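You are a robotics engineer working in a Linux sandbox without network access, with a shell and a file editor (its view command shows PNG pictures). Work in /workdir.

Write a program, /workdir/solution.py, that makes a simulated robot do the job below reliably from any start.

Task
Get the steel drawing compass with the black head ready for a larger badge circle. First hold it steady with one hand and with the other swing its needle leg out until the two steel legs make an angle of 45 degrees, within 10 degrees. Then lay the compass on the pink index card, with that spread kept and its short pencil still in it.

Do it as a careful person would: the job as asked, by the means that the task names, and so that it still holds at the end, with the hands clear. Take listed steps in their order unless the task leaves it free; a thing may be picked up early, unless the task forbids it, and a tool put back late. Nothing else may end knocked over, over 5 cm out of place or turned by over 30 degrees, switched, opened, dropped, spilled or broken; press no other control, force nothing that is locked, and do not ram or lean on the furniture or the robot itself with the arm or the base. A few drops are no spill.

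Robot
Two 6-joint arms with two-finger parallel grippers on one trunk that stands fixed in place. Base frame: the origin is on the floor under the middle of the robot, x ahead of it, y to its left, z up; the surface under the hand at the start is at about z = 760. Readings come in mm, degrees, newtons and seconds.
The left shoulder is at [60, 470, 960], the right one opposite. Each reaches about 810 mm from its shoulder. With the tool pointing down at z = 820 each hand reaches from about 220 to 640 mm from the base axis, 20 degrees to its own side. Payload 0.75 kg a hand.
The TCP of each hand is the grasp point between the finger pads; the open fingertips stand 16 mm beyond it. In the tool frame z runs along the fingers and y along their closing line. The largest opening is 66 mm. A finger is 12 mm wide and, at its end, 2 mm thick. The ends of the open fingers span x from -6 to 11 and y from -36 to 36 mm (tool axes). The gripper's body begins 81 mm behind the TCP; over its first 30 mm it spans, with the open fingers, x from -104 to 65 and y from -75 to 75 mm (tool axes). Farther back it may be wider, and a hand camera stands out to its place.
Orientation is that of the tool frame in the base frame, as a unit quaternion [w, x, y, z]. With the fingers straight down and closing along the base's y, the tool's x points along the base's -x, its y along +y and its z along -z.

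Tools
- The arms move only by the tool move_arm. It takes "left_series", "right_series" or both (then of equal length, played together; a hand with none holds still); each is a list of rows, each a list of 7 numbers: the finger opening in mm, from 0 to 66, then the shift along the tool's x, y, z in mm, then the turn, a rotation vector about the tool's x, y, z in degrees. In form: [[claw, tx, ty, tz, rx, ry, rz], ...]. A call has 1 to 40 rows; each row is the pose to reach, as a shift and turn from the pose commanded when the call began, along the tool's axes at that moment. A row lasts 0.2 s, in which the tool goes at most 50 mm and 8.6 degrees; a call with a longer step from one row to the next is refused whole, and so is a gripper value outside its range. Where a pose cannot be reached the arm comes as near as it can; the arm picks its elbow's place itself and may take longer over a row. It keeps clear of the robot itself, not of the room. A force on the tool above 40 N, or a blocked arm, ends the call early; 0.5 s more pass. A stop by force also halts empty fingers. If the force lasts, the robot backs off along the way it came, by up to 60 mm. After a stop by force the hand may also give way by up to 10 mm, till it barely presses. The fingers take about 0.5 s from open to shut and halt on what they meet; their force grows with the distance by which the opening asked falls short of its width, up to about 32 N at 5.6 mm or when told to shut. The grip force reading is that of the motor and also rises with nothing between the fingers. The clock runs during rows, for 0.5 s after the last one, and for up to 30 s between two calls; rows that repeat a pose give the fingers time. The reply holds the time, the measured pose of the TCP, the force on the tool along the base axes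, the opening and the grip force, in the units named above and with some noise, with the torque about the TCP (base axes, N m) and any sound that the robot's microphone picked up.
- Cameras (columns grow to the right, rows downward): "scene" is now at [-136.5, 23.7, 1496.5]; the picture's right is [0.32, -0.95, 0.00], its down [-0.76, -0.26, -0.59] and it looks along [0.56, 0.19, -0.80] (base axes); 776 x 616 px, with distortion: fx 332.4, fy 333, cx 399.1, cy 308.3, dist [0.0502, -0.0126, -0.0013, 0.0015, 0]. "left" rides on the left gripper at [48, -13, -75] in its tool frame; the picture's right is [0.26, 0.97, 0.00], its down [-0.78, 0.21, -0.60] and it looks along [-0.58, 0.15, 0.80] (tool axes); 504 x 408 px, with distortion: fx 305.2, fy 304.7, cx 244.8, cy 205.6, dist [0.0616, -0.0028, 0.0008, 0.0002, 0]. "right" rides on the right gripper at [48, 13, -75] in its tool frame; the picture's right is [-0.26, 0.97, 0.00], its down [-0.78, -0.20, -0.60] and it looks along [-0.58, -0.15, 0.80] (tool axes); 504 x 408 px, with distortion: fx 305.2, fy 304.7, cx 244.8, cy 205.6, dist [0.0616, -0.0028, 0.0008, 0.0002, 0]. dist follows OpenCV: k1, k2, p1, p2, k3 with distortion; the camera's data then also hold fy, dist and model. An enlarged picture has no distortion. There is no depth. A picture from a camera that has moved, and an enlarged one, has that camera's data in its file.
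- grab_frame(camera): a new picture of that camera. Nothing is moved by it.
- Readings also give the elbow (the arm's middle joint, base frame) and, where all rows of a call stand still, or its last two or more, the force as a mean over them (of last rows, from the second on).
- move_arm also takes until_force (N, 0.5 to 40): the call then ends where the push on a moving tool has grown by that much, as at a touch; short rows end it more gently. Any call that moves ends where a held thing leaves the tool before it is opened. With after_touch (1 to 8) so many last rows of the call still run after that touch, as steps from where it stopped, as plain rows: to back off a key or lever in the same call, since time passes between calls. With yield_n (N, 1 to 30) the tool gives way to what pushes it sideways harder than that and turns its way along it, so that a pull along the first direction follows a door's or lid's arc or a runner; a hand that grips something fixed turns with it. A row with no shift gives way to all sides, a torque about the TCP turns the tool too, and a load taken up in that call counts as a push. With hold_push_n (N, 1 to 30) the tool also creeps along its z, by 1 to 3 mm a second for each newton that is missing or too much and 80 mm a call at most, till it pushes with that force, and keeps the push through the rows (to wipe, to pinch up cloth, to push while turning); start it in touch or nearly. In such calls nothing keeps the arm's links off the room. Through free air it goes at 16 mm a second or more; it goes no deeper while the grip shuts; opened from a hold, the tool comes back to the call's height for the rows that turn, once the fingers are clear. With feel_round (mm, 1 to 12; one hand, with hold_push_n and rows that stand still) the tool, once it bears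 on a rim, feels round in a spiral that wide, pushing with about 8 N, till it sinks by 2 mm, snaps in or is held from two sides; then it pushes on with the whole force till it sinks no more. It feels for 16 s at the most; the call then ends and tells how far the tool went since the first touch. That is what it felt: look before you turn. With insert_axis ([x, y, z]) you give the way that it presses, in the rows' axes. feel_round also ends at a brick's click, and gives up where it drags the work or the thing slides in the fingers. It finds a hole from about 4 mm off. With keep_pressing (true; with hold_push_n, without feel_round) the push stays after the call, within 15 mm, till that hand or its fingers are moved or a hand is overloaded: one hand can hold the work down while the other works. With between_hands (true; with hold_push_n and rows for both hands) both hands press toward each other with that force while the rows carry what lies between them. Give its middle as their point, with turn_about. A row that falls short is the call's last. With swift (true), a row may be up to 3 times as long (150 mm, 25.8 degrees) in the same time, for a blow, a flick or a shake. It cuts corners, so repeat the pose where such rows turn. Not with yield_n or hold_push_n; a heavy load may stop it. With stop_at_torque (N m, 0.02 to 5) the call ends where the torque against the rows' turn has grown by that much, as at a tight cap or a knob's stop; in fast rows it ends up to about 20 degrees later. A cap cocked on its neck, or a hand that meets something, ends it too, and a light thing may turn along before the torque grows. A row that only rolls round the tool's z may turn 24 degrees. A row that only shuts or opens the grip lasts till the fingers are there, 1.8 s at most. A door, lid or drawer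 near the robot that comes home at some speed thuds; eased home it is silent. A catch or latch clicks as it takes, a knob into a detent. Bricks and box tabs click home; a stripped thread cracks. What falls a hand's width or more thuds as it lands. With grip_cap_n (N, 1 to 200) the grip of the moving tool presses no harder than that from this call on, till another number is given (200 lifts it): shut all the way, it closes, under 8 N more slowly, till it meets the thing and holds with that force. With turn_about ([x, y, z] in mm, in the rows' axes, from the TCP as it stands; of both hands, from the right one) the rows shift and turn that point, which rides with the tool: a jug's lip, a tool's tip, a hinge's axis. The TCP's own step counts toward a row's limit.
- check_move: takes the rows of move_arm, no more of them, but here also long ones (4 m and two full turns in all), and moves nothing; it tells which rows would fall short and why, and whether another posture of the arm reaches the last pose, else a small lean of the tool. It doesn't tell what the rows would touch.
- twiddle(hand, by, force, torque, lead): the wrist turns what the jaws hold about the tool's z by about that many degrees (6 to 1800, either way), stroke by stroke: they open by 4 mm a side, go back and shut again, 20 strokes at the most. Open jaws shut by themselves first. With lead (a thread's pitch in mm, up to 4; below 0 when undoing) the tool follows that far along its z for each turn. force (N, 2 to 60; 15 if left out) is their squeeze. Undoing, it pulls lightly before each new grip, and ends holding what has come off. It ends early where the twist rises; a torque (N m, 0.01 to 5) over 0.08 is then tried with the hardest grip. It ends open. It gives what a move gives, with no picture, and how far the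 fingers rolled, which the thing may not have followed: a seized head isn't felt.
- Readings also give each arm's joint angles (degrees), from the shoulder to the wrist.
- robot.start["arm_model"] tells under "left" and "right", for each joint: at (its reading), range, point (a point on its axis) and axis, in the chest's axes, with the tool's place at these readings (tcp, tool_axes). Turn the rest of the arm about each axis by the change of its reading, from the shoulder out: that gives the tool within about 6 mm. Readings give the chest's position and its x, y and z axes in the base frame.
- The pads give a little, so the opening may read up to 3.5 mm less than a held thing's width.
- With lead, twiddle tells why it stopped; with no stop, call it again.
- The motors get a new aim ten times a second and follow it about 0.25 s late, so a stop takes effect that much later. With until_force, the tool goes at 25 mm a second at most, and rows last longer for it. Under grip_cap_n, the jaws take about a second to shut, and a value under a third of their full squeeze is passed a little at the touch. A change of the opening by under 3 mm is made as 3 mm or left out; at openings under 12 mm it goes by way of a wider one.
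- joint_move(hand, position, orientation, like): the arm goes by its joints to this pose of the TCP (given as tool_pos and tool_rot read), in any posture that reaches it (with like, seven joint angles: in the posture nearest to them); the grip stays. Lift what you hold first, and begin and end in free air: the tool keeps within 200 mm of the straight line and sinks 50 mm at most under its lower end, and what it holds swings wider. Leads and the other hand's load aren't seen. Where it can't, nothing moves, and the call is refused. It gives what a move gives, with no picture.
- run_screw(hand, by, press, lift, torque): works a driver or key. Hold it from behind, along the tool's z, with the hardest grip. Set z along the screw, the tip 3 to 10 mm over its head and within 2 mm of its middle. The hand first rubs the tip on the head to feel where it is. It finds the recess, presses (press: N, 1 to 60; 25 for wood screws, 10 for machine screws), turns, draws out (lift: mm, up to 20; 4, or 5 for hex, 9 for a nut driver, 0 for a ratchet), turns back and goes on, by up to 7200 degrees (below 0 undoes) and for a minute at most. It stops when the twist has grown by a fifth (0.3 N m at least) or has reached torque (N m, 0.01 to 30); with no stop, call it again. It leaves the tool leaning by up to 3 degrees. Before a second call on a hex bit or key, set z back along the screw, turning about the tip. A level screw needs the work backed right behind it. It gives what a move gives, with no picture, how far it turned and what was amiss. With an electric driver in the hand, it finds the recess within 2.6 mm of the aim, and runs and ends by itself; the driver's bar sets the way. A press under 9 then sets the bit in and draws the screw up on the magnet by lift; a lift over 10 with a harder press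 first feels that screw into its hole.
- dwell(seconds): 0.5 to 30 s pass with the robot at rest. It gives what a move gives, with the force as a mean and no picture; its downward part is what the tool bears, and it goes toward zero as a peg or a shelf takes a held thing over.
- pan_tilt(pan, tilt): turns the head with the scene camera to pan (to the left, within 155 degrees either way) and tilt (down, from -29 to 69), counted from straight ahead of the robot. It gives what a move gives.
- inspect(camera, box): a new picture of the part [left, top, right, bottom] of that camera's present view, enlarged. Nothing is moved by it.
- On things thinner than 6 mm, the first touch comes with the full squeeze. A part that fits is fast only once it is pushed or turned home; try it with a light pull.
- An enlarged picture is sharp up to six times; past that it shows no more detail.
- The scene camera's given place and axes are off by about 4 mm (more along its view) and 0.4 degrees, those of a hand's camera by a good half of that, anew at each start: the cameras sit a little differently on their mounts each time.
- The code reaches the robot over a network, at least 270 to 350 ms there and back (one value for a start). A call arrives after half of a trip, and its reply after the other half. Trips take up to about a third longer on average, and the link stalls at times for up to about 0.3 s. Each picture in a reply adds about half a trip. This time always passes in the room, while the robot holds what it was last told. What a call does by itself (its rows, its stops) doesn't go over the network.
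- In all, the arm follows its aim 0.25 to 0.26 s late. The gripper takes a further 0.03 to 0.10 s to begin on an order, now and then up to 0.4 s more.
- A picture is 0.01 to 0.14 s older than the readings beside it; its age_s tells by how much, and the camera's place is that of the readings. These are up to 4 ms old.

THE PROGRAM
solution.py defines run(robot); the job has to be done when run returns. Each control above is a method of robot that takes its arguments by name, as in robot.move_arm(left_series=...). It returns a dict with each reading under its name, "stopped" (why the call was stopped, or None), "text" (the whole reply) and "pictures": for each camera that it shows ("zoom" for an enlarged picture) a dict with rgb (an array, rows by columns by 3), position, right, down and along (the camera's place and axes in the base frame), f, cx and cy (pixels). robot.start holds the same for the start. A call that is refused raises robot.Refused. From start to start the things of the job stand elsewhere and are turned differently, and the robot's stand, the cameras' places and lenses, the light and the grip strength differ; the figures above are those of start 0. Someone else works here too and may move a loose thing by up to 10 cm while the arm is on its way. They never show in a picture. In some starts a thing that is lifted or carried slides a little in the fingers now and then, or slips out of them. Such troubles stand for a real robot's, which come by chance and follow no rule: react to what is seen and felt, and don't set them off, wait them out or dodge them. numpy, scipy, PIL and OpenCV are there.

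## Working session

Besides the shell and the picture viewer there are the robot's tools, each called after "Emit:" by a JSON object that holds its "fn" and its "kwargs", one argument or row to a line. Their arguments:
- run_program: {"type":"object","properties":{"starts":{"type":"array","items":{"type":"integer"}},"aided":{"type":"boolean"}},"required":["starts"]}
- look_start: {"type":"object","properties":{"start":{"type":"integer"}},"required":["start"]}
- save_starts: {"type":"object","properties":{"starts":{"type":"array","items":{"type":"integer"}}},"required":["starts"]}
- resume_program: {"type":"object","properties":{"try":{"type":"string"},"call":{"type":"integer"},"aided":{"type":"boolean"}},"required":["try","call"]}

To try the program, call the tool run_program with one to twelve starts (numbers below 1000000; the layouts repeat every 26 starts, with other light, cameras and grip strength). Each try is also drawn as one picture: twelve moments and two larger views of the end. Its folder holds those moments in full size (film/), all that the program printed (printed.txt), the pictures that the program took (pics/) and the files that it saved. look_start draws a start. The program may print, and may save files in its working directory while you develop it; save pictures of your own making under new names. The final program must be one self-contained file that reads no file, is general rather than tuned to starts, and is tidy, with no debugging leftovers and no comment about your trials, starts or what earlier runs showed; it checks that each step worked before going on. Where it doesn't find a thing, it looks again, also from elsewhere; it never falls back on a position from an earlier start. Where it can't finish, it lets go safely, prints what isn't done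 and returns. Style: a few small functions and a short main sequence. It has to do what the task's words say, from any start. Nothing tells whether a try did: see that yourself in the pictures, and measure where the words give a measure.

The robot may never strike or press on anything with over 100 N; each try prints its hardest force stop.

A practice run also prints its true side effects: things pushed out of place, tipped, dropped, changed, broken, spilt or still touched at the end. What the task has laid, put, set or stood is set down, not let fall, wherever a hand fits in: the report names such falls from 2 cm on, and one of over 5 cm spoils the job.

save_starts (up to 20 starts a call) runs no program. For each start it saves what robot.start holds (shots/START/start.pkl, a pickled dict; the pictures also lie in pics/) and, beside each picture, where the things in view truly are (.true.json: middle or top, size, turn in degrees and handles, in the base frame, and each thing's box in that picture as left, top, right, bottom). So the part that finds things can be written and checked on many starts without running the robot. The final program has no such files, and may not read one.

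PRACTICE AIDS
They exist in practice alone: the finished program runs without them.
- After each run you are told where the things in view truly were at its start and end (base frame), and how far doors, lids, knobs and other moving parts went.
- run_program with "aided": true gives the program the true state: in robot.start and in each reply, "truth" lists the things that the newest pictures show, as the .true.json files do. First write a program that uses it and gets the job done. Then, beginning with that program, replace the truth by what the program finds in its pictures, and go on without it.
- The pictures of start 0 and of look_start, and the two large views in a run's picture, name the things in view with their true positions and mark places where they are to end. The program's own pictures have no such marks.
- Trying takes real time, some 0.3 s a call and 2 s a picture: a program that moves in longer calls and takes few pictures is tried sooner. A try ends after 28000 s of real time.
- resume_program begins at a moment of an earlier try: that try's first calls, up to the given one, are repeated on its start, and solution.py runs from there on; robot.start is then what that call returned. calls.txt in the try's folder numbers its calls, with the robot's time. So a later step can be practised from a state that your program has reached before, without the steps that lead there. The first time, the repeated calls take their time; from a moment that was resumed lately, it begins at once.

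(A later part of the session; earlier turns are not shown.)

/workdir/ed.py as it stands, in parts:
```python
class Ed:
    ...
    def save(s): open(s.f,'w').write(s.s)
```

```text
truly, at the end (base frame, mm): drawing compass middle [320.0, -78.0, 767.0], turned -136.0 degrees; compass needle leg middle [349.0, -58.0, 766.0], turned to 44.3 degrees (shut 6.0, open 90.0); index card middle [328.0, -69.0, 761.0], turned 134.0 degrees; medium paper disc middle [520.0, -375.0, 760.0], its own corners [[493.0, -362.0, 760.0], [507.0, -402.0, 760.0], [547.0, -388.0, 760.0], [533.0, -348.0, 760.0]], 100% lying open; small paper disc middle [515.0, -447.0, 760.0], its own corners [[495.0, -445.0, 760.0], [513.0, -467.0, 760.0], [535.0, -449.0, 760.0], [517.0, -427.0, 760.0]], 100% lying open; large paper disc middle [525.0, -285.0, 760.0], its own corners [[497.0, -257.0, 760.0], [497.0, -313.0, 760.0], [553.0, -313.0, 760.0], [554.0, -257.0, 760.0]], 100% lying open; ribbon middle [545.0, -523.0, 761.0], its own corners [[487.0, -510.0, 760.0], [489.0, -531.0, 760.0], [602.0, -534.0, 760.0], [600.0, -513.0, 760.0]], 100% lying open; drawing sheet middle [588.0, 318.0, 760.0], its own corners [[487.0, 469.0, 760.0], [479.0, 172.0, 760.0], [689.0, 167.0, 760.0], [697.0, 464.0, 760.0]], 100% lying open; ribbon middle [550.0, -575.0, 761.0], its own corners [[494.0, -559.0, 760.0], [495.0, -580.0, 760.0], [606.0, -591.0, 760.0], [606.0, -569.0, 760.0]], 100% lying open; safety pin middle [635.0, -420.0, 761.0], turned -55.0 degrees; paper offcut middle [540.0, 600.0, 760.0], its own corners [[513.0, 629.0, 760.0], [545.0, 561.0, 760.0], [567.0, 571.0, 760.0], [535.0, 639.0, 760.0]], 100% lying open; compass clamp nut middle [320.0, -114.0, 768.0], turned to 0.0 degrees (shut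 0.0, open 180.0); large paper disc middle [645.0, -300.0, 760.0], its own corners [[612.0, -277.0, 760.0], [622.0, -332.0, 760.0], [677.0, -323.0, 760.0], [668.0, -267.0, 760.0]], 100% lying open; short pencil middle [319.0, -96.0, 768.0], turned -61.0 degrees; ribbon middle [556.0, -627.0, 761.0], its own corners [[501.0, -607.0, 760.0], [500.0, -628.0, 761.0], [611.0, -646.0, 760.0], [612.0, -625.0, 760.0]], 100% lying open; round badge card middle [675.0, -500.0, 761.0], turned -90.0 degrees
truly, parts that move: compass needle leg turns from 6 (shut) to 90 (open) degrees: 23.6 at the start, 23.6 to 44.5 on the way, 44.3 at the end; compass clamp nut turns from 0 (shut) to 180 (open) degrees: 0 at the start, 0 to 0 on the way, 0 at the end; compass head turns from 0 (shut) to 48 (open) degrees: 11.8 at the start, 11.8 to 22.2 on the way, 22.1 at the end; glue stick knob turns from 0 (shut) to 180 (open) degrees: -0 at the start, -0 to -0 on the way, -0 at the end
Done: the compass lies on the card, spread to 41 degrees.
```

```bash
cd /workdir && cat > endz.py <<'E'
import sys,glob,os
from PIL import Image,ImageDraw
runs=sorted(glob.glob(f'runs/{sys.argv[1]}_*'))
W,H=390,312
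im=Image.new('RGB',(4*W,((len(runs)+3)//4)*H))
for i,r in enumerate(runs):
    z=sorted(glob.glob(r+'/pics/*zoom*.png'))[-1]
    t=Image.open(z).convert('RGB').resize((W,H),Image.LANCZOS)
    ImageDraw.Draw(t).text((4,4),os.path.basename(r)+' '+os.path.basename(z),fill=(255,255,0))
    im.paste(t,((i%4)*W,(i//4)*H))
im.save(f'ends_{sys.argv[1]}.png')
E
python endz.py 033; for r in runs/033_*; do echo $r $(cat $r/printed.txt | tr '\n' '|'); done
```

```text
runs/033_start41600 Done: the compass lies on the card, spread to 41 degrees.|
runs/033_start41602 Done: the compass lies on the card, spread to 44 degrees.|
runs/033_start41604 Done: the compass lies on the card, spread to 48 degrees.|
runs/033_start41606 Done: the compass lies on the card, spread to 39 degrees.|
runs/033_start41608 Done: the compass lies on the card, spread to 43 degrees.|
runs/033_start41610 Done: the compass lies on the card, spread to 45 degrees.|
runs/033_start41612 Done: the compass lies on the card, spread to 45 degrees.|
runs/033_start41614 Done: the compass lies on the card, spread to 42 degrees.|
runs/033_start41616 Done: the compass lies on the card, spread to 42 degrees.|
runs/033_start41618 Done: the compass lies on the card, spread to 48 degrees.|
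runs/033_start41620 Done: the compass lies on the card, spread to 44 degrees.|
runs/033_start41622 Done: the compass lies on the card, spread to 41 degrees.|
```

View /workdir/ends_033.png

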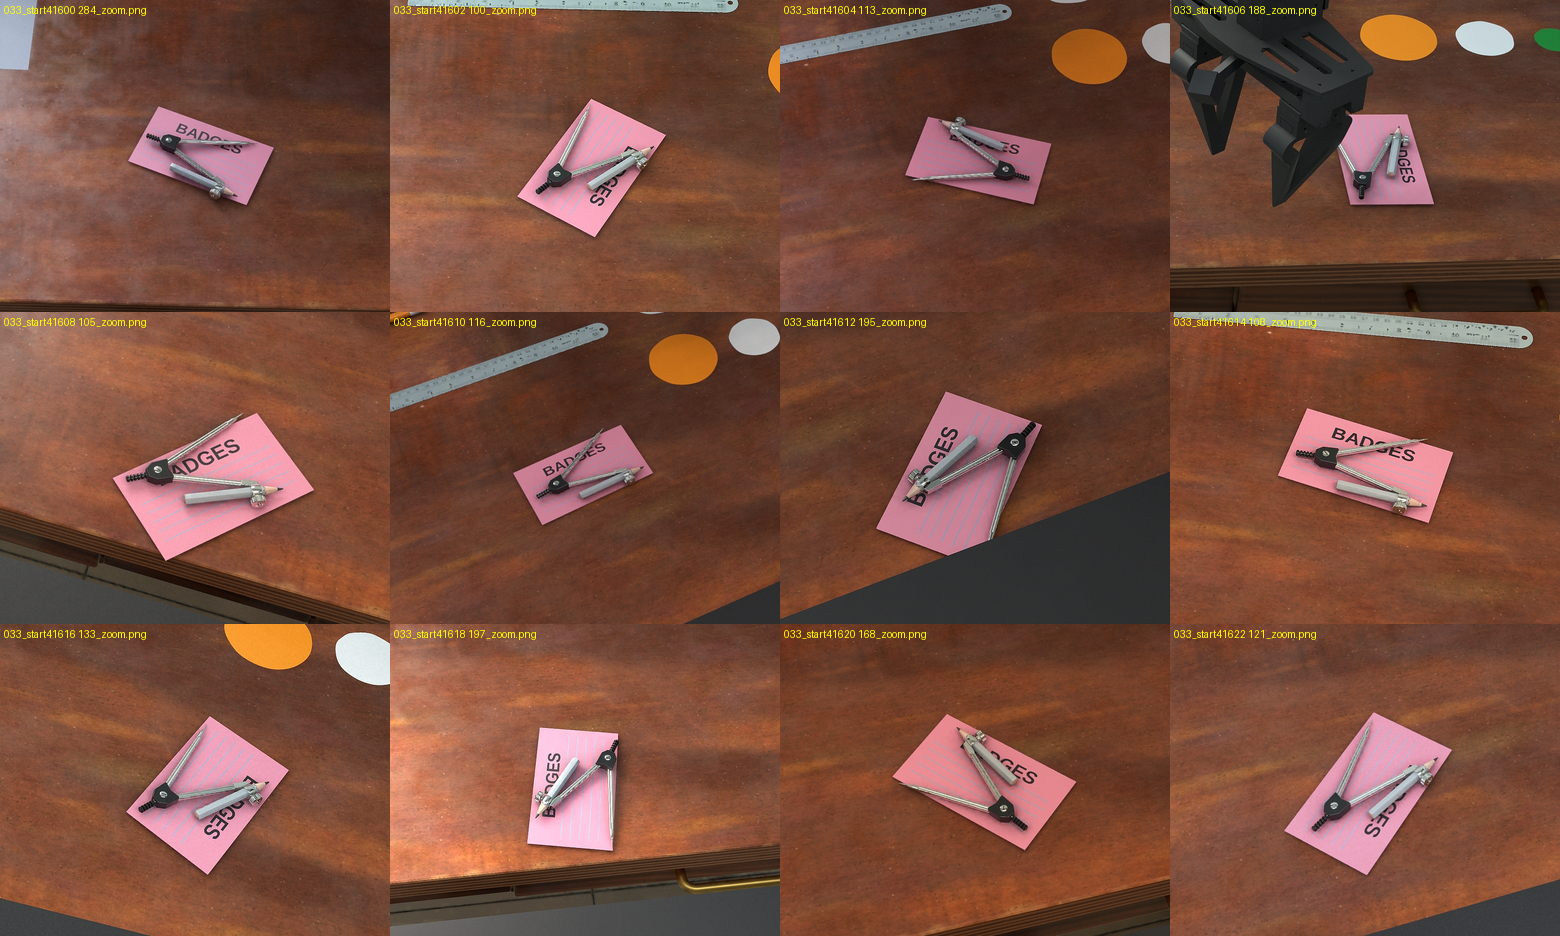

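Emit:
{"fn": "run_program", "kwargs": {
  "starts": [52001,52003,52005,52007,52009,52011,52013,52015,52017,52019,52021,52023]
}}

```text
start 52001: the program ran to its end; ended at 139 s after 86 calls; force stops 0; side effects: none; picture: runs/034_start52001/film.png
truly, at the start (base frame, mm): drawing compass middle [412.0, 57.0, 765.0], turned -90.0 degrees; compass needle leg middle [419.0, 77.0, 764.0], turned to 23.6 degrees (shut 6.0, open 90.0); index card middle [396.0, -72.0, 761.0], turned -91.0 degrees; compass head middle [380.0, 80.0, 765.0], turned to 11.8 degrees (shut 0.0, open 48.0); short pencil middle [424.0, 44.0, 766.0], turned -15.0 degrees; compass clamp nut middle [438.0, 31.0, 766.0], turned to 0.0 degrees (shut 0.0, open 180.0); drawing sheet middle [588.0, 318.0, 760.0], its own corners [[487.0, 469.0, 760.0], [479.0, 172.0, 760.0], [689.0, 167.0, 760.0], [697.0, 464.0, 760.0]], 100% lying open; large paper disc middle [525.0, -285.0, 760.0], its own corners [[497.0, -257.0, 760.0], [497.0, -313.0, 760.0], [553.0, -313.0, 760.0], [554.0, -257.0, 760.0]], 100% lying open; steel ruler middle [611.0, -66.0, 760.0], turned -90.0 degrees; medium paper disc middle [520.0, -375.0, 760.0], its own corners [[493.0, -362.0, 760.0], [507.0, -402.0, 760.0], [547.0, -388.0, 760.0], [533.0, -348.0, 760.0]], 100% lying open; long pencil middle [735.0, 300.0, 764.0], turned -86.0 degrees; large paper disc middle [645.0, -300.0, 760.0], its own corners [[612.0, -277.0, 760.0], [622.0, -332.0, 760.0], [677.0, -323.0, 760.0], [668.0, -267.0, 760.0]], 100% lying open
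truly, at the end (base frame, mm): drawing compass middle [391.0, -68.0, 767.0], turned 169.0 degrees; compass needle leg middle [426.0, -80.0, 766.0], turned to 46.6 degrees (shut 6.0, open 90.0); index card middle [397.0, -72.0, 761.0], turned -91.0 degrees; medium paper disc middle [520.0, -375.0, 760.0], its own corners [[493.0, -362.0, 760.0], [507.0, -402.0, 760.0], [547.0, -388.0, 760.0], [533.0, -348.0, 760.0]], 100% lying open; small paper disc middle [515.0, -447.0, 760.0], its own corners [[495.0, -445.0, 760.0], [513.0, -467.0, 760.0], [535.0, -449.0, 760.0], [517.0, -427.0, 760.0]], 100% lying open; large paper disc middle [525.0, -285.0, 760.0], its own corners [[497.0, -257.0, 760.0], [497.0, -313.0, 760.0], [553.0, -313.0, 760.0], [554.0, -257.0, 760.0]], 100% lying open; ribbon middle [545.0, -523.0, 761.0], its own corners [[487.0, -510.0, 760.0], [489.0, -531.0, 760.0], [602.0, -534.0, 760.0], [600.0, -513.0, 760.0]], 100% lying open; drawing sheet middle [588.0, 318.0, 760.0], its own corners [[487.0, 469.0, 760.0], [479.0, 172.0, 760.0], [689.0, 167.0, 760.0], [697.0, 464.0, 760.0]], 100% lying open; ribbon middle [550.0, -575.0, 761.0], its own corners [[494.0, -559.0, 760.0], [495.0, -580.0, 760.0], [606.0, -591.0, 760.0], [606.0, -569.0, 760.0]], 100% lying open; safety pin middle [635.0, -420.0, 761.0], turned -55.0 degrees; paper offcut middle [540.0, 600.0, 760.0], its own corners [[513.0, 629.0, 760.0], [545.0, 561.0, 760.0], [567.0, 571.0, 760.0], [535.0, 639.0, 760.0]], 100% lying open; large paper disc middle [645.0, -300.0, 760.0], its own corners [[612.0, -277.0, 760.0], [622.0, -332.0, 760.0], [677.0, -323.0, 760.0], [668.0, -267.0, 760.0]], 100% lying open; compass clamp nut middle [362.0, -89.0, 768.0], turned to 0.0 degrees (shut 0.0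, open 180.0); ribbon middle [556.0, -627.0, 761.0], its own corners [[501.0, -607.0, 760.0], [500.0, -628.0, 761.0], [611.0, -646.0, 760.0], [612.0, -625.0, 760.0]], 100% lying open; short pencil middle [376.0, -77.0, 768.0], turned -115.0 degrees; round badge card middle [675.0, -500.0, 761.0], turned -90.0 degrees
truly, parts that move: compass needle leg turns from 6 (shut) to 90 (open) degrees: 23.6 at the start, 23.6 to 46.6 on the way, 46.6 at the end; compass head turns from 0 (shut) to 48 (open) degrees: 11.8 at the start, 11.8 to 23.3 on the way, 23.3 at the end; compass clamp nut turns from 0 (shut) to 180 (open) degrees: 0 at the start, 0 to 0 on the way, 0 at the end; glue stick knob turns from 0 (shut) to 180 (open) degrees: -0 at the start, -0 to -0 on the way, -0 at the end
Done: the compass lies on the card, spread to 41 degrees.

start 52003: the program ran to its end; ended at 133 s after 93 calls; force stops 0; side effects: none; picture: runs/034_start52003/film.png
truly, at the start (base frame, mm): drawing compass middle [412.0, 57.0, 765.0], turned -90.0 degrees; compass needle leg middle [419.0, 77.0, 764.0], turned to 23.6 degrees (shut 6.0, open 90.0); index card middle [364.0, -165.0, 761.0], turned 145.0 degrees; compass head middle [380.0, 80.0, 765.0], turned to 11.8 degrees (shut 0.0, open 48.0); short pencil middle [424.0, 44.0, 766.0], turned -15.0 degrees; compass clamp nut middle [438.0, 31.0, 766.0], turned to 0.0 degrees (shut 0.0, open 180.0); drawing sheet middle [588.0, 318.0, 760.0], its own corners [[487.0, 469.0, 760.0], [479.0, 172.0, 760.0], [689.0, 167.0, 760.0], [697.0, 464.0, 760.0]], 100% lying open; large paper disc middle [525.0, -285.0, 760.0], its own corners [[497.0, -257.0, 760.0], [497.0, -313.0, 760.0], [553.0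, -313.0, 760.0], [554.0, -256.0, 760.0]], 100% lying open; steel ruler middle [611.0, -66.0, 760.0], turned -90.0 degrees; medium paper disc middle [520.0, -375.0, 760.0], its own corners [[493.0, -362.0, 760.0], [507.0, -402.0, 760.0], [547.0, -388.0, 760.0], [533.0, -348.0, 760.0]], 100% lying open; large paper disc middle [645.0, -300.0, 760.0], its own corners [[612.0, -277.0, 760.0], [622.0, -332.0, 760.0], [678.0, -323.0, 760.0], [668.0, -267.0, 760.0]], 100% lying open; long pencil middle [735.0, 300.0, 764.0], turned -86.0 degrees; small paper disc middle [515.0, -447.0, 760.0], its own corners [[496.0, -445.0, 760.0], [513.0, -467.0, 760.0], [535.0, -449.0, 760.0], [517.0, -427.0, 760.0]], 100% lying open
truly, at the end (base frame, mm): drawing compass middle [369.0, -108.0, 767.0], turned -133.0 degrees; compass needle leg middle [396.0, -87.0, 766.0], turned to 44.9 degrees (shut 6.0, open 90.0); index card middle [374.0, -105.0, 761.0], turned 145.0 degrees; medium paper disc middle [520.0, -375.0, 760.0], its own corners [[493.0, -362.0, 760.0], [507.0, -402.0, 760.0], [547.0, -388.0, 760.0], [533.0, -348.0, 760.0]], 100% lying open; small paper disc middle [515.0, -447.0, 760.0], its own corners [[496.0, -445.0, 760.0], [513.0, -467.0, 760.0], [535.0, -449.0, 760.0], [517.0, -427.0, 760.0]], 100% lying open; large paper disc middle [525.0, -285.0, 760.0], its own corners [[497.0, -257.0, 760.0], [497.0, -313.0, 760.0], [553.0, -313.0, 760.0], [554.0, -256.0, 760.0]], 100% lying open; ribbon middle [545.0, -523.0, 761.0], its own corners [[488.0, -510.0, 760.0], [489.0, -531.0, 760.0], [602.0, -534.0, 760.0], [600.0, -513.0, 760.0]], 100% lying open; drawing sheet middle [588.0, 318.0, 760.0], its own corners [[487.0, 469.0, 760.0], [479.0, 172.0, 760.0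], [689.0, 167.0, 760.0], [697.0, 464.0, 760.0]], 100% lying open; compass clamp nut middle [371.0, -144.0, 768.0], turned to 0.0 degrees (shut 0.0, open 180.0); ribbon middle [550.0, -575.0, 761.0], its own corners [[494.0, -559.0, 760.0], [495.0, -580.0, 760.0], [606.0, -591.0, 760.0], [606.0, -569.0, 760.0]], 100% lying open; short pencil middle [369.0, -126.0, 768.0], turned -57.0 degrees; safety pin middle [635.0, -420.0, 761.0], turned -55.0 degrees; paper offcut middle [540.0, 600.0, 760.0], its own corners [[513.0, 629.0, 760.0], [545.0, 561.0, 760.0], [567.0, 571.0, 760.0], [535.0, 639.0, 760.0]], 100% lying open; large paper disc middle [645.0, -300.0, 760.0], its own corners [[612.0, -277.0, 760.0], [622.0, -332.0, 760.0], [678.0, -323.0, 760.0], [668.0, -267.0, 760.0]], 100% lying open; ribbon middle [556.0, -627.0, 761.0], its own corners [[501.0, -607.0, 760.0], [500.0, -628.0, 761.0], [611.0, -645.0, 760.0], [612.0, -625.0, 760.0]], 100% lying open; compass head middle [361.0, -69.0, 768.0], turned to 22.4 degrees (shut 0.0, open 48.0)
truly, parts that move: compass needle leg turns from 6 (shut) to 90 (open) degrees: 23.6 at the start, 23.6 to 44.9 on the way, 44.9 at the end; compass head turns from 0 (shut) to 48 (open) degrees: 11.8 at the start, 11.8 to 22.4 on the way, 22.4 at the end; compass clamp nut turns from 0 (shut) to 180 (open) degrees: 0 at the start, 0 to 0 on the way, 0 at the end; glue stick knob turns from 0 (shut) to 180 (open) degrees: -0 at the start, -0 to -0 on the way, -0 at the end
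Done: the compass lies on the card, spread to 42 degrees.

start 52005: the program ran to its end; ended at 161 s after 117 calls; force stops 0; side effects: none; picture: runs/034_start52005/film.png
truly, at the start (base frame, mm): drawing compass middle [412.0, 107.0, 765.0], turned -90.0 degrees; compass needle leg middle [419.0, 127.0, 764.0], turned to 23.6 degrees (shut 6.0, open 90.0); index card middle [396.0, -142.0, 761.0], turned 74.0 degrees; compass head middle [380.0, 130.0, 765.0], turned to 11.8 degrees (shut 0.0, open 48.0); compass clamp nut middle [438.0, 81.0, 766.0], turned to 0.0 degrees (shut 0.0, open 180.0); short pencil middle [424.0, 94.0, 766.0], turned -15.0 degrees; large paper disc middle [525.0, -235.0, 760.0], its own corners [[497.0, -207.0, 760.0], [497.0, -263.0, 760.0], [553.0, -263.0, 760.0], [554.0, -207.0, 760.0]], 100% lying open; steel ruler middle [611.0, -16.0, 760.0], turned -90.0 degrees; medium paper disc middle [520.0, -325.0, 760.0], its own corners [[493.0, -312.0, 760.0], [507.0, -352.0, 760.0], [547.0, -338.0, 760.0], [533.0, -298.0, 760.0]], 100% lying open; drawing sheet middle [588.0, 368.0, 760.0], its own corners [[487.0, 519.0, 760.0], [479.0, 222.0, 760.0], [689.0, 217.0, 760.0], [697.0, 514.0, 760.0]], 100% lying open; large paper disc middle [645.0, -250.0, 760.0], its own corners [[612.0, -227.0, 760.0], [622.0, -282.0, 760.0], [677.0, -273.0, 760.0], [668.0, -217.0, 760.0]], 100% lying open; small paper disc middle [515.0, -397.0, 760.0], its own corners [[495.0, -395.0, 760.0], [513.0, -417.0, 760.0], [535.0, -399.0, 760.0], [517.0, -377.0, 760.0]], 100% lying open
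truly, at the end (base frame, mm): drawing compass middle [373.0, -140.0, 767.0], turned -174.0 degrees; compass needle leg middle [408.0, -142.0, 766.0], turned to 45.1 degrees (shut 6.0, open 90.0); index card middle [395.0, -142.0, 761.0], turned 74.0 degrees; small paper disc middle [515.0, -397.0, 760.0], its own corners [[495.0, -395.0, 760.0], [513.0, -417.0, 760.0], [535.0, -399.0, 760.0], [517.0, -377.0, 760.0]], 100% lying open; medium paper disc middle [520.0, -325.0, 760.0], its own corners [[493.0, -312.0, 760.0], [507.0, -352.0, 760.0], [547.0, -338.0, 760.0], [533.0, -298.0, 760.0]], 100% lying open; ribbon middle [545.0, -473.0, 761.0], its own corners [[487.0, -460.0, 760.0], [489.0, -481.0, 760.0], [602.0, -484.0, 760.0], [600.0, -463.0, 760.0]], 100% lying open; large paper disc middle [525.0, -235.0, 760.0], its own corners [[497.0, -207.0, 760.0], [497.0, -263.0, 760.0], [553.0, -263.0, 760.0], [554.0, -207.0, 760.0]], 100% lying open; compass clamp nut middle [351.0, -169.0, 768.0], turned to 0.0 degrees (shut 0.0, open 180.0); drawing sheet middle [588.0, 368.0, 760.0], its own corners [[487.0, 519.0, 760.0], [479.0, 222.0, 760.0], [689.0, 217.0, 760.0], [697.0, 514.0, 760.0]], 100% lying open; ribbon middle [550.0, -525.0, 761.0], its own corners [[494.0, -509.0, 760.0], [495.0, -530.0, 760.0], [606.0, -541.0, 760.0], [606.0, -519.0, 760.0]], 100% lying open; short pencil middle [361.0, -154.0, 768.0], turned -98.0 degrees; safety pin middle [635.0, -370.0, 761.0], turned -55.0 degrees; ribbon middle [556.0, -577.0, 761.0], its own corners [[501.0, -557.0, 760.0], [500.0, -578.0, 761.0], [611.0, -596.0, 760.0], [612.0, -575.0, 760.0]], 100% lying open; compass head middle [393.0, -105.0, 768.0], turned to 22.5 degrees (shut 0.0, open 48.0); large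 paper disc middle [645.0, -250.0, 760.0], its own corners [[612.0, -227.0, 760.0], [622.0, -282.0, 760.0], [677.0, -273.0, 760.0], [668.0, -217.0, 760.0]], 100% lying open; round badge card middle [675.0, -450.0, 761.0], turned -90.0 degrees
truly, parts that move: compass needle leg turns from 6 (shut) to 90 (open) degrees: 23.6 at the start, 23.6 to 45.6 on the way, 45.1 at the end; compass head turns from 0 (shut) to 48 (open) degrees: 11.8 at the start, 11.8 to 22.8 on the way, 22.5 at the end; compass clamp nut turns from 0 (shut) to 180 (open) degrees: 0 at the start, 0 to 0 on the way, 0 at the end; glue stick knob turns from 0 (shut) to 180 (open) degrees: -0 at the start, -0 to -0 on the way, -0 at the end
Done: the compass lies on the card, spread to 41 degrees.

start 52007: the program ran to its end; ended at 180 s after 126 calls; force stops 0; side effects: none; picture: runs/034_start52007/film.png
truly, at the start (base frame, mm): drawing compass middle [412.0, 157.0, 765.0], turned -90.0 degrees; compass needle leg middle [419.0, 177.0, 764.0], turned to 23.6 degrees (shut 6.0, open 90.0); index card middle [277.0, -89.0, 761.0], turned 177.0 degrees; drawing sheet middle [588.0, 418.0, 760.0], its own corners [[487.0, 569.0, 760.0], [479.0, 272.0, 760.0], [689.0, 267.0, 760.0], [697.0, 564.0, 760.0]], 100% lying open; compass head middle [380.0, 180.0, 765.0], turned to 11.8 degrees (shut 0.0, open 48.0); short pencil middle [424.0, 144.0, 766.0], turned -15.0 degrees; long pencil middle [735.0, 400.0, 764.0], turned -86.0 degrees; large paper disc middle [525.0, -185.0, 760.0], its own corners [[497.0, -157.0, 760.0], [497.0, -213.0, 760.0], [553.0, -213.0, 760.0], [554.0, -157.0, 760.0]], 100% lying open; paper offcut middle [540.0, 700.0, 760.0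], its own corners [[513.0, 729.0, 760.0], [545.0, 661.0, 760.0], [567.0, 671.0, 760.0], [535.0, 739.0, 760.0]], 100% lying open; eraser middle [745.0, 560.0, 766.0], turned -104.0 degrees; steel ruler middle [611.0, 34.0, 760.0], turned -90.0 degrees; paper offcut middle [635.0, 685.0, 760.0], its own corners [[647.0, 715.0, 760.0], [603.0, 678.0, 760.0], [623.0, 654.0, 760.0], [667.0, 692.0, 760.0]], 100% lying open; sketch pen middle [737.0, 121.0, 765.0], turned 2.0 degrees
truly, at the end (base frame, mm): drawing compass middle [280.0, -86.0, 767.0], turned 78.0 degrees; compass needle leg middle [267.0, -121.0, 766.0], turned to 47.1 degrees (shut 6.0, open 90.0); index card middle [277.0, -89.0, 761.0], turned 177.0 degrees; small paper disc middle [515.0, -347.0, 760.0], its own corners [[495.0, -345.0, 760.0], [513.0, -367.0, 760.0], [535.0, -349.0, 760.0], [517.0, -327.0, 760.0]], 100% lying open; ribbon middle [545.0, -423.0, 761.0], its own corners [[487.0, -410.0, 760.0], [489.0, -431.0, 760.0], [602.0, -434.0, 760.0], [600.0, -413.0, 760.0]], 100% lying open; medium paper disc middle [520.0, -275.0, 760.0], its own corners [[493.0, -262.0, 760.0], [507.0, -302.0, 760.0], [547.0, -288.0, 760.0], [533.0, -248.0, 760.0]], 100% lying open; ribbon middle [550.0, -475.0, 761.0], its own corners [[494.0, -459.0, 760.0], [495.0, -480.0, 760.0], [606.0, -491.0, 760.0], [606.0, -469.0, 760.0]], 100% lying open; drawing sheet middle [588.0, 418.0, 760.0], its own corners [[487.0, 569.0, 760.0], [479.0, 272.0, 760.0], [689.0, 267.0, 760.0], [697.0, 564.0, 760.0]], 100% lying open; ribbon middle [556.0, -527.0, 761.0], its own corners [[501.0, -507.0, 760.0], [500.0, -528.0, 761.0], [611.0, -546.0, 760.0], [612.0, -525.0, 760.0]], 100% lying open; large paper disc middle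 [525.0, -185.0, 760.0], its own corners [[497.0, -157.0, 760.0], [497.0, -213.0, 760.0], [553.0, -213.0, 760.0], [554.0, -157.0, 760.0]], 100% lying open; safety pin middle [635.0, -320.0, 761.0], turned -55.0 degrees; compass head middle [307.0, -116.0, 768.0], turned to 23.6 degrees (shut 0.0, open 48.0); round badge card middle [675.0, -400.0, 761.0], turned -90.0 degrees; round badge card middle [685.0, -485.0, 761.0], turned -90.0 degrees; large paper disc middle [645.0, -200.0, 760.0], its own corners [[612.0, -177.0, 760.0], [622.0, -232.0, 760.0], [677.0, -223.0, 760.0], [668.0, -167.0, 760.0]], 100% lying open; short pencil middle [271.0, -71.0, 768.0], turned 154.0 degrees
truly, parts that move: compass needle leg turns from 6 (shut) to 90 (open) degrees: 23.6 at the start, 23.6 to 47.4 on the way, 47.1 at the end; compass head turns from 0 (shut) to 48 (open) degrees: 11.8 at the start, 11.8 to 23.7 on the way, 23.6 at the end; compass clamp nut turns from 0 (shut) to 180 (open) degrees: 0 at the start, 0 to 0 on the way, 0 at the end; glue stick knob turns from 0 (shut) to 180 (open) degrees: -0 at the start, -0 to -0 on the way, -0 at the end
Done: the compass lies on the card, spread to 44 degrees.

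start 52009: the program ran to its end; ended at 145 s after 105 calls; force stops 0; side effects: none; picture: runs/034_start52009/film.png
truly, at the start (base frame, mm): drawing compass middle [462.0, 57.0, 765.0], turned -90.0 degrees; compass needle leg middle [469.0, 77.0, 764.0], turned to 23.6 degrees (shut 6.0, open 90.0); index card middle [389.0, -128.0, 761.0], turned 145.0 degrees; compass head middle [430.0, 80.0, 765.0], turned to 11.8 degrees (shut 0.0, open 48.0); short pencil middle [474.0, 44.0, 766.0], turned -15.0 degrees; compass clamp nut middle [488.0, 31.0, 766.0], turned to 0.0 degrees (shut 0.0, open 180.0); left table drawer middle [456.0, 310.0, 665.0], slid to 0.0 (shut 0.0, open 300.0); large paper disc middle [575.0, -285.0, 760.0], its own corners [[547.0, -257.0, 760.0], [547.0, -313.0, 760.0], [603.0, -313.0, 760.0], [604.0, -257.0, 760.0]], 100% lying open; drawing sheet middle [638.0, 318.0, 760.0], its own corners [[537.0, 469.0, 760.0], [529.0, 172.0, 760.0], [739.0, 167.0, 760.0], [747.0, 464.0, 760.0]], 100% lying open; right table drawer middle [456.0, -310.0, 665.0], slid to 0.0 (shut 0.0, open 300.0); medium paper disc middle [570.0, -375.0, 760.0], its own corners [[543.0, -362.0, 760.0], [557.0, -403.0, 760.0], [597.0, -388.0, 760.0], [583.0, -348.0, 760.0]], 100% lying open; steel ruler middle [661.0, -66.0, 760.0], turned -90.0 degrees
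truly, at the end (base frame, mm): drawing compass middle [385.0, -134.0, 767.0], turned -130.0 degrees; compass needle leg middle [412.0, -110.0, 766.0], turned to 45.8 degrees (shut 6.0, open 90.0); index card middle [389.0, -128.0, 761.0], turned 145.0 degrees; medium paper disc middle [570.0, -375.0, 760.0], its own corners [[543.0, -362.0, 760.0], [557.0, -403.0, 760.0], [597.0, -388.0, 760.0], [583.0, -348.0, 760.0]], 100% lying open; small paper disc middle [565.0, -447.0, 760.0], its own corners [[545.0, -445.0, 760.0], [563.0, -467.0, 760.0], [585.0, -449.0, 760.0], [567.0, -427.0, 760.0]], 100% lying open; compass clamp nut middle [389.0, -170.0, 768.0], turned to 0.0 degrees (shut 0.0, open 180.0); large paper disc middle [575.0, -285.0, 760.0], its own corners [[547.0, -257.0, 760.0], [547.0, -313.0, 760.0], [603.0, -313.0, 760.0], [604.0, -257.0, 760.0]], 100% lying open; short pencil middle [386.0, -152.0, 768.0], turned -54.0 degrees; right table drawer middle [456.0, -310.0, 665.0], slid to 0.0 (shut 0.0, open 300.0); left table drawer middle [456.0, 310.0, 665.0], slid to 0.0 (shut 0.0, open 300.0); ribbon middle [595.0, -523.0, 761.0], its own corners [[537.0, -510.0, 760.0], [539.0, -531.0, 760.0], [652.0, -534.0, 760.0], [650.0, -513.0, 760.0]], 100% lying open; drawing sheet middle [638.0, 318.0, 760.0], its own corners [[537.0, 469.0, 760.0], [529.0, 172.0, 760.0], [739.0, 167.0, 760.0], [747.0, 464.0, 760.0]], 100% lying open; compass head middle [375.0, -95.0, 768.0], turned to 22.9 degrees (shut 0.0, open 48.0); ribbon middle [600.0, -575.0, 761.0], its own corners [[544.0, -559.0, 760.0], [545.0, -580.0, 760.0], [656.0, -591.0, 760.0], [656.0, -569.0, 760.0]], 100% lying open; paper offcut middle [590.0, 600.0, 760.0], its own corners [[563.0,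 629.0, 760.0], [595.0, 561.0, 760.0], [617.0, 571.0, 760.0], [585.0, 639.0, 760.0]], 100% lying open; safety pin middle [685.0, -420.0, 761.0], turned -55.0 degrees
truly, parts that move: compass needle leg turns from 6 (shut) to 90 (open) degrees: 23.6 at the start, 23.6 to 46.2 on the way, 45.8 at the end; compass head turns from 0 (shut) to 48 (open) degrees: 11.8 at the start, 11.8 to 23.1 on the way, 22.9 at the end; compass clamp nut turns from 0 (shut) to 180 (open) degrees: 0 at the start, 0 to 0 on the way, 0 at the end; left table drawer slides from 0 (shut) to 300 (open) mm: 0 at the start, 0 to 0 on the way, 0 at the end; right table drawer slides from 0 (shut) to 300 (open) mm: 0 at the start, 0 to 0 on the way, 0 at the end; glue stick knob turns from 0 (shut) to 180 (open) degrees: -0 at the start, -0 to -0 on the way, -0 at the end
Done: the compass lies on the card, spread to 44 degrees.

start 52011: the program ran to its end; ended at 205 s after 145 calls; force stops 0; side effects: none; picture: runs/034_start52011/film.png
truly, at the start (base frame, mm): drawing compass middle [412.0, 107.0, 765.0], turned -90.0 degrees; compass needle leg middle [419.0, 127.0, 764.0], turned to 23.6 degrees (shut 6.0, open 90.0); index card middle [281.0, -61.0, 761.0], turned -6.0 degrees; compass head middle [380.0, 130.0, 765.0], turned to 11.8 degrees (shut 0.0, open 48.0); short pencil middle [424.0, 94.0, 766.0], turned -15.0 degrees; compass clamp nut middle [438.0, 81.0, 766.0], turned to 0.0 degrees (shut 0.0, open 180.0); large paper disc middle [525.0, -235.0, 760.0], its own corners [[497.0, -207.0, 760.0], [497.0, -263.0, 760.0], [553.0, -263.0, 760.0], [554.0, -206.0, 760.0]], 100% lying open; drawing sheet middle [588.0, 368.0, 760.0], its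 own corners [[487.0, 519.0, 760.0], [479.0, 222.0, 760.0], [689.0, 217.0, 760.0], [697.0, 514.0, 760.0]], 100% lying open; steel ruler middle [611.0, -16.0, 760.0], turned -90.0 degrees; medium paper disc middle [520.0, -325.0, 760.0], its own corners [[493.0, -312.0, 760.0], [507.0, -352.0, 760.0], [547.0, -338.0, 760.0], [533.0, -298.0, 760.0]], 100% lying open; large paper disc middle [645.0, -250.0, 760.0], its own corners [[612.0, -227.0, 760.0], [622.0, -282.0, 760.0], [678.0, -273.0, 760.0], [668.0, -217.0, 760.0]], 100% lying open; small paper disc middle [515.0, -397.0, 760.0], its own corners [[496.0, -395.0, 760.0], [513.0, -417.0, 760.0], [535.0, -399.0, 760.0], [517.0, -377.0, 760.0]], 100% lying open
truly, at the end (base frame, mm): drawing compass middle [285.0, -57.0, 767.0], turned 81.0 degrees; compass needle leg middle [274.0, -90.0, 766.0], turned to 44.6 degrees (shut 6.0, open 90.0); index card middle [281.0, -61.0, 761.0], turned -6.0 degrees; small paper disc middle [515.0, -397.0, 760.0], its own corners [[496.0, -395.0, 760.0], [513.0, -417.0, 760.0], [535.0, -399.0, 760.0], [517.0, -377.0, 760.0]], 100% lying open; medium paper disc middle [520.0, -325.0, 760.0], its own corners [[493.0, -312.0, 760.0], [507.0, -352.0, 760.0], [547.0, -338.0, 760.0], [533.0, -298.0, 760.0]], 100% lying open; ribbon middle [545.0, -473.0, 761.0], its own corners [[488.0, -460.0, 760.0], [489.0, -481.0, 760.0], [602.0, -484.0, 760.0], [600.0, -463.0, 760.0]], 100% lying open; drawing sheet middle [588.0, 368.0, 760.0], its own corners [[487.0, 519.0, 760.0], [479.0, 222.0, 760.0], [689.0, 217.0, 760.0], [697.0, 514.0, 760.0]], 100% lying open; large paper disc middle [525.0, -235.0, 760.0], its own corners [[497.0, -207.0, 760.0], [497.0, -263.0, 760.0], [553.0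, -263.0, 760.0], [554.0, -206.0, 760.0]], 100% lying open; ribbon middle [550.0, -525.0, 761.0], its own corners [[494.0, -509.0, 760.0], [495.0, -530.0, 760.0], [606.0, -541.0, 760.0], [606.0, -519.0, 760.0]], 100% lying open; safety pin middle [635.0, -370.0, 761.0], turned -55.0 degrees; ribbon middle [556.0, -577.0, 761.0], its own corners [[501.0, -557.0, 760.0], [500.0, -578.0, 761.0], [611.0, -595.0, 760.0], [612.0, -575.0, 760.0]], 100% lying open; large paper disc middle [645.0, -250.0, 760.0], its own corners [[612.0, -227.0, 760.0], [622.0, -282.0, 760.0], [678.0, -273.0, 760.0], [668.0, -217.0, 760.0]], 100% lying open; round badge card middle [675.0, -450.0, 761.0], turned -90.0 degrees; compass head middle [313.0, -85.0, 768.0], turned to 22.3 degrees (shut 0.0, open 48.0); paper offcut middle [540.0, 650.0, 760.0], its own corners [[513.0, 679.0, 760.0], [545.0, 611.0, 760.0], [567.0, 621.0, 760.0], [535.0, 689.0, 760.0]], 100% lying open; round badge card middle [685.0, -535.0, 761.0], turned -90.0 degrees
truly, parts that move: compass needle leg turns from 6 (shut) to 90 (open) degrees: 23.6 at the start, 23.6 to 45.4 on the way, 44.6 at the end; compass head turns from 0 (shut) to 48 (open) degrees: 11.8 at the start, 11.8 to 22.7 on the way, 22.3 at the end; compass clamp nut turns from 0 (shut) to 180 (open) degrees: 0 at the start, 0 to 0 on the way, 0 at the end; glue stick knob turns from 0 (shut) to 180 (open) degrees: -0 at the start, -0 to -0 on the way, -0 at the end
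Done: the compass lies on the card, spread to 43 degrees.

start 52013: the program ran to its end; ended at 211 s after 151 calls; force stops 0; side effects: none; picture: runs/034_start52013/film.png
truly, at the start (base frame, mm): drawing compass middle [462.0, 7.0, 765.0], turned -90.0 degrees; compass needle leg middle [469.0, 27.0, 764.0], turned to 23.6 degrees (shut 6.0, open 90.0); index card middle [331.0, -195.0, 761.0], turned 4.0 degrees; compass head middle [430.0, 30.0, 765.0], turned to 11.8 degrees (shut 0.0, open 48.0); short pencil middle [474.0, -6.0, 766.0], turned -15.0 degrees; large paper disc middle [575.0, -335.0, 760.0], its own corners [[547.0, -307.0, 760.0], [547.0, -363.0, 760.0], [603.0, -363.0, 760.0], [604.0, -306.0, 760.0]], 100% lying open; medium paper disc middle [570.0, -425.0, 760.0], its own corners [[543.0, -412.0, 760.0], [557.0, -452.0, 760.0], [597.0, -438.0, 760.0], [583.0, -398.0, 760.0]], 100% lying open; right table drawer middle [456.0, -360.0, 665.0], slid to 0.0 (shut 0.0, open 300.0); steel ruler middle [661.0, -116.0, 760.0], turned -90.0 degrees; small paper disc middle [565.0, -497.0, 760.0], its own corners [[546.0, -495.0, 760.0], [563.0, -517.0, 760.0], [585.0, -499.0, 760.0], [567.0, -477.0, 760.0]], 100% lying open; large paper disc middle [695.0, -350.0, 760.0], its own corners [[662.0, -327.0, 760.0], [672.0, -382.0, 760.0], [728.0, -373.0, 760.0], [718.0, -317.0, 760.0]], 100% lying open; left table drawer middle [456.0, 260.0, 665.0], slid to 0.0 (shut 0.0, open 300.0); drawing sheet middle [638.0, 268.0, 760.0], its own corners [[537.0, 419.0, 760.0], [529.0, 122.0, 760.0], [739.0, 117.0, 760.0], [747.0, 414.0, 760.0]], 100% lying open; safety pin middle [685.0, -470.0, 761.0], turned -55.0 degrees
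truly, at the end (base frame, mm): drawing compass middle [319.0, -246.0, 767.0], turned 85.0 degrees; compass needle leg middle [310.0, -282.0, 766.0], turned to 47.2 degrees (shut 6.0, open 90.0); index card middle [314.0, -252.0, 761.0], turned 4.0 degrees; compass head middle [348.0, -273.0, 768.0], turned to 23.6 degrees (shut 0.0, open 48.0); short pencil middle [307.0, -232.0, 768.0], turned 160.0 degrees; compass clamp nut middle [295.0, -219.0, 768.0], turned to 0.0 degrees (shut 0.0, open 180.0); medium paper disc middle [570.0, -425.0, 760.0], its own corners [[543.0, -412.0, 760.0], [557.0, -452.0, 760.0], [597.0, -438.0, 760.0], [583.0, -398.0, 760.0]], 100% lying open; large paper disc middle [575.0, -335.0, 760.0], its own corners [[547.0, -307.0, 760.0], [547.0, -363.0, 760.0], [603.0, -363.0, 760.0], [604.0, -306.0, 760.0]], 100% lying open; small paper disc middle [565.0, -497.0, 760.0], its own corners [[546.0, -495.0, 760.0], [563.0, -517.0, 760.0], [585.0, -499.0, 760.0], [567.0, -477.0, 760.0]], 100% lying open; right table drawer middle [456.0, -360.0, 665.0], slid to 0.0 (shut 0.0, open 300.0); paper offcut middle [590.0, 550.0, 760.0], its own corners [[563.0, 579.0, 760.0], [595.0, 511.0, 760.0], [617.0, 521.0, 760.0], [585.0, 589.0, 760.0]], 100% lying open; left table drawer middle [456.0, 260.0, 665.0], slid to 0.0 (shut 0.0, open 300.0); ribbon middle [595.0, -573.0, 761.0], its own corners [[538.0, -560.0, 760.0], [539.0, -581.0, 760.0], [652.0, -584.0, 760.0], [650.0, -563.0, 760.0]], 100% lying open; drawing sheet middle [638.0, 268.0, 760.0], its own corners [[537.0, 419.0, 760.0], [529.0, 122.0, 760.0], [739.0, 117.0, 760.0], [747.0, 414.0, 760.0]], 100% lying open; large paper disc middle [695.0, -350.0, 760.0], its own corners [[662.0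, -327.0, 760.0], [672.0, -382.0, 760.0], [728.0, -373.0, 760.0], [718.0, -317.0, 760.0]], 100% lying open; safety pin middle [685.0, -470.0, 761.0], turned -55.0 degrees
truly, parts that move: compass needle leg turns from 6 (shut) to 90 (open) degrees: 23.6 at the start, 23.6 to 47.3 on the way, 47.2 at the end; compass head turns from 0 (shut) to 48 (open) degrees: 11.8 at the start, 11.8 to 23.6 on the way, 23.6 at the end; right table drawer slides from 0 (shut) to 300 (open) mm: 0 at the start, 0 to 0 on the way, 0 at the end; left table drawer slides from 0 (shut) to 300 (open) mm: 0 at the start, 0 to 0 on the way, 0 at the end; compass clamp nut turns from 0 (shut) to 180 (open) degrees: 0 at the start, 0 to 0 on the way, 0 at the end
Done: the compass lies on the card, spread to 43 degrees.

start 52015: the program ran to its end; ended at 273 s after 193 calls; force stops 0; side effects: none; picture: runs/034_start52015/film.png
truly, at the start (base frame, mm): drawing compass middle [412.0, 107.0, 765.0], turned -90.0 degrees; compass needle leg middle [419.0, 127.0, 764.0], turned to 23.6 degrees (shut 6.0, open 90.0); index card middle [387.0, -55.0, 761.0], turned -157.0 degrees; compass head middle [380.0, 130.0, 765.0], turned to 11.8 degrees (shut 0.0, open 48.0); short pencil middle [424.0, 94.0, 766.0], turned -15.0 degrees; compass clamp nut middle [438.0, 81.0, 766.0], turned to 0.0 degrees (shut 0.0, open 180.0); large paper disc middle [525.0, -235.0, 760.0], its own corners [[497.0, -207.0, 760.0], [497.0, -263.0, 760.0], [553.0, -263.0, 760.0], [554.0, -206.0, 760.0]], 100% lying open; drawing sheet middle [588.0, 368.0, 760.0], its own corners [[487.0, 519.0, 760.0], [479.0, 222.0, 760.0], [689.0, 217.0, 760.0], [697.0, 514.0, 760.0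]], 100% lying open; steel ruler middle [611.0, -16.0, 760.0], turned -90.0 degrees; medium paper disc middle [520.0, -325.0, 760.0], its own corners [[493.0, -312.0, 760.0], [507.0, -352.0, 760.0], [547.0, -338.0, 760.0], [533.0, -298.0, 760.0]], 100% lying open; large paper disc middle [645.0, -250.0, 760.0], its own corners [[612.0, -227.0, 760.0], [622.0, -282.0, 760.0], [678.0, -273.0, 760.0], [668.0, -217.0, 760.0]], 100% lying open; small paper disc middle [515.0, -397.0, 760.0], its own corners [[496.0, -395.0, 760.0], [513.0, -417.0, 760.0], [535.0, -399.0, 760.0], [517.0, -377.0, 760.0]], 100% lying open; glue cap middle [770.0, -80.0, 838.0], turned -90.0 degrees
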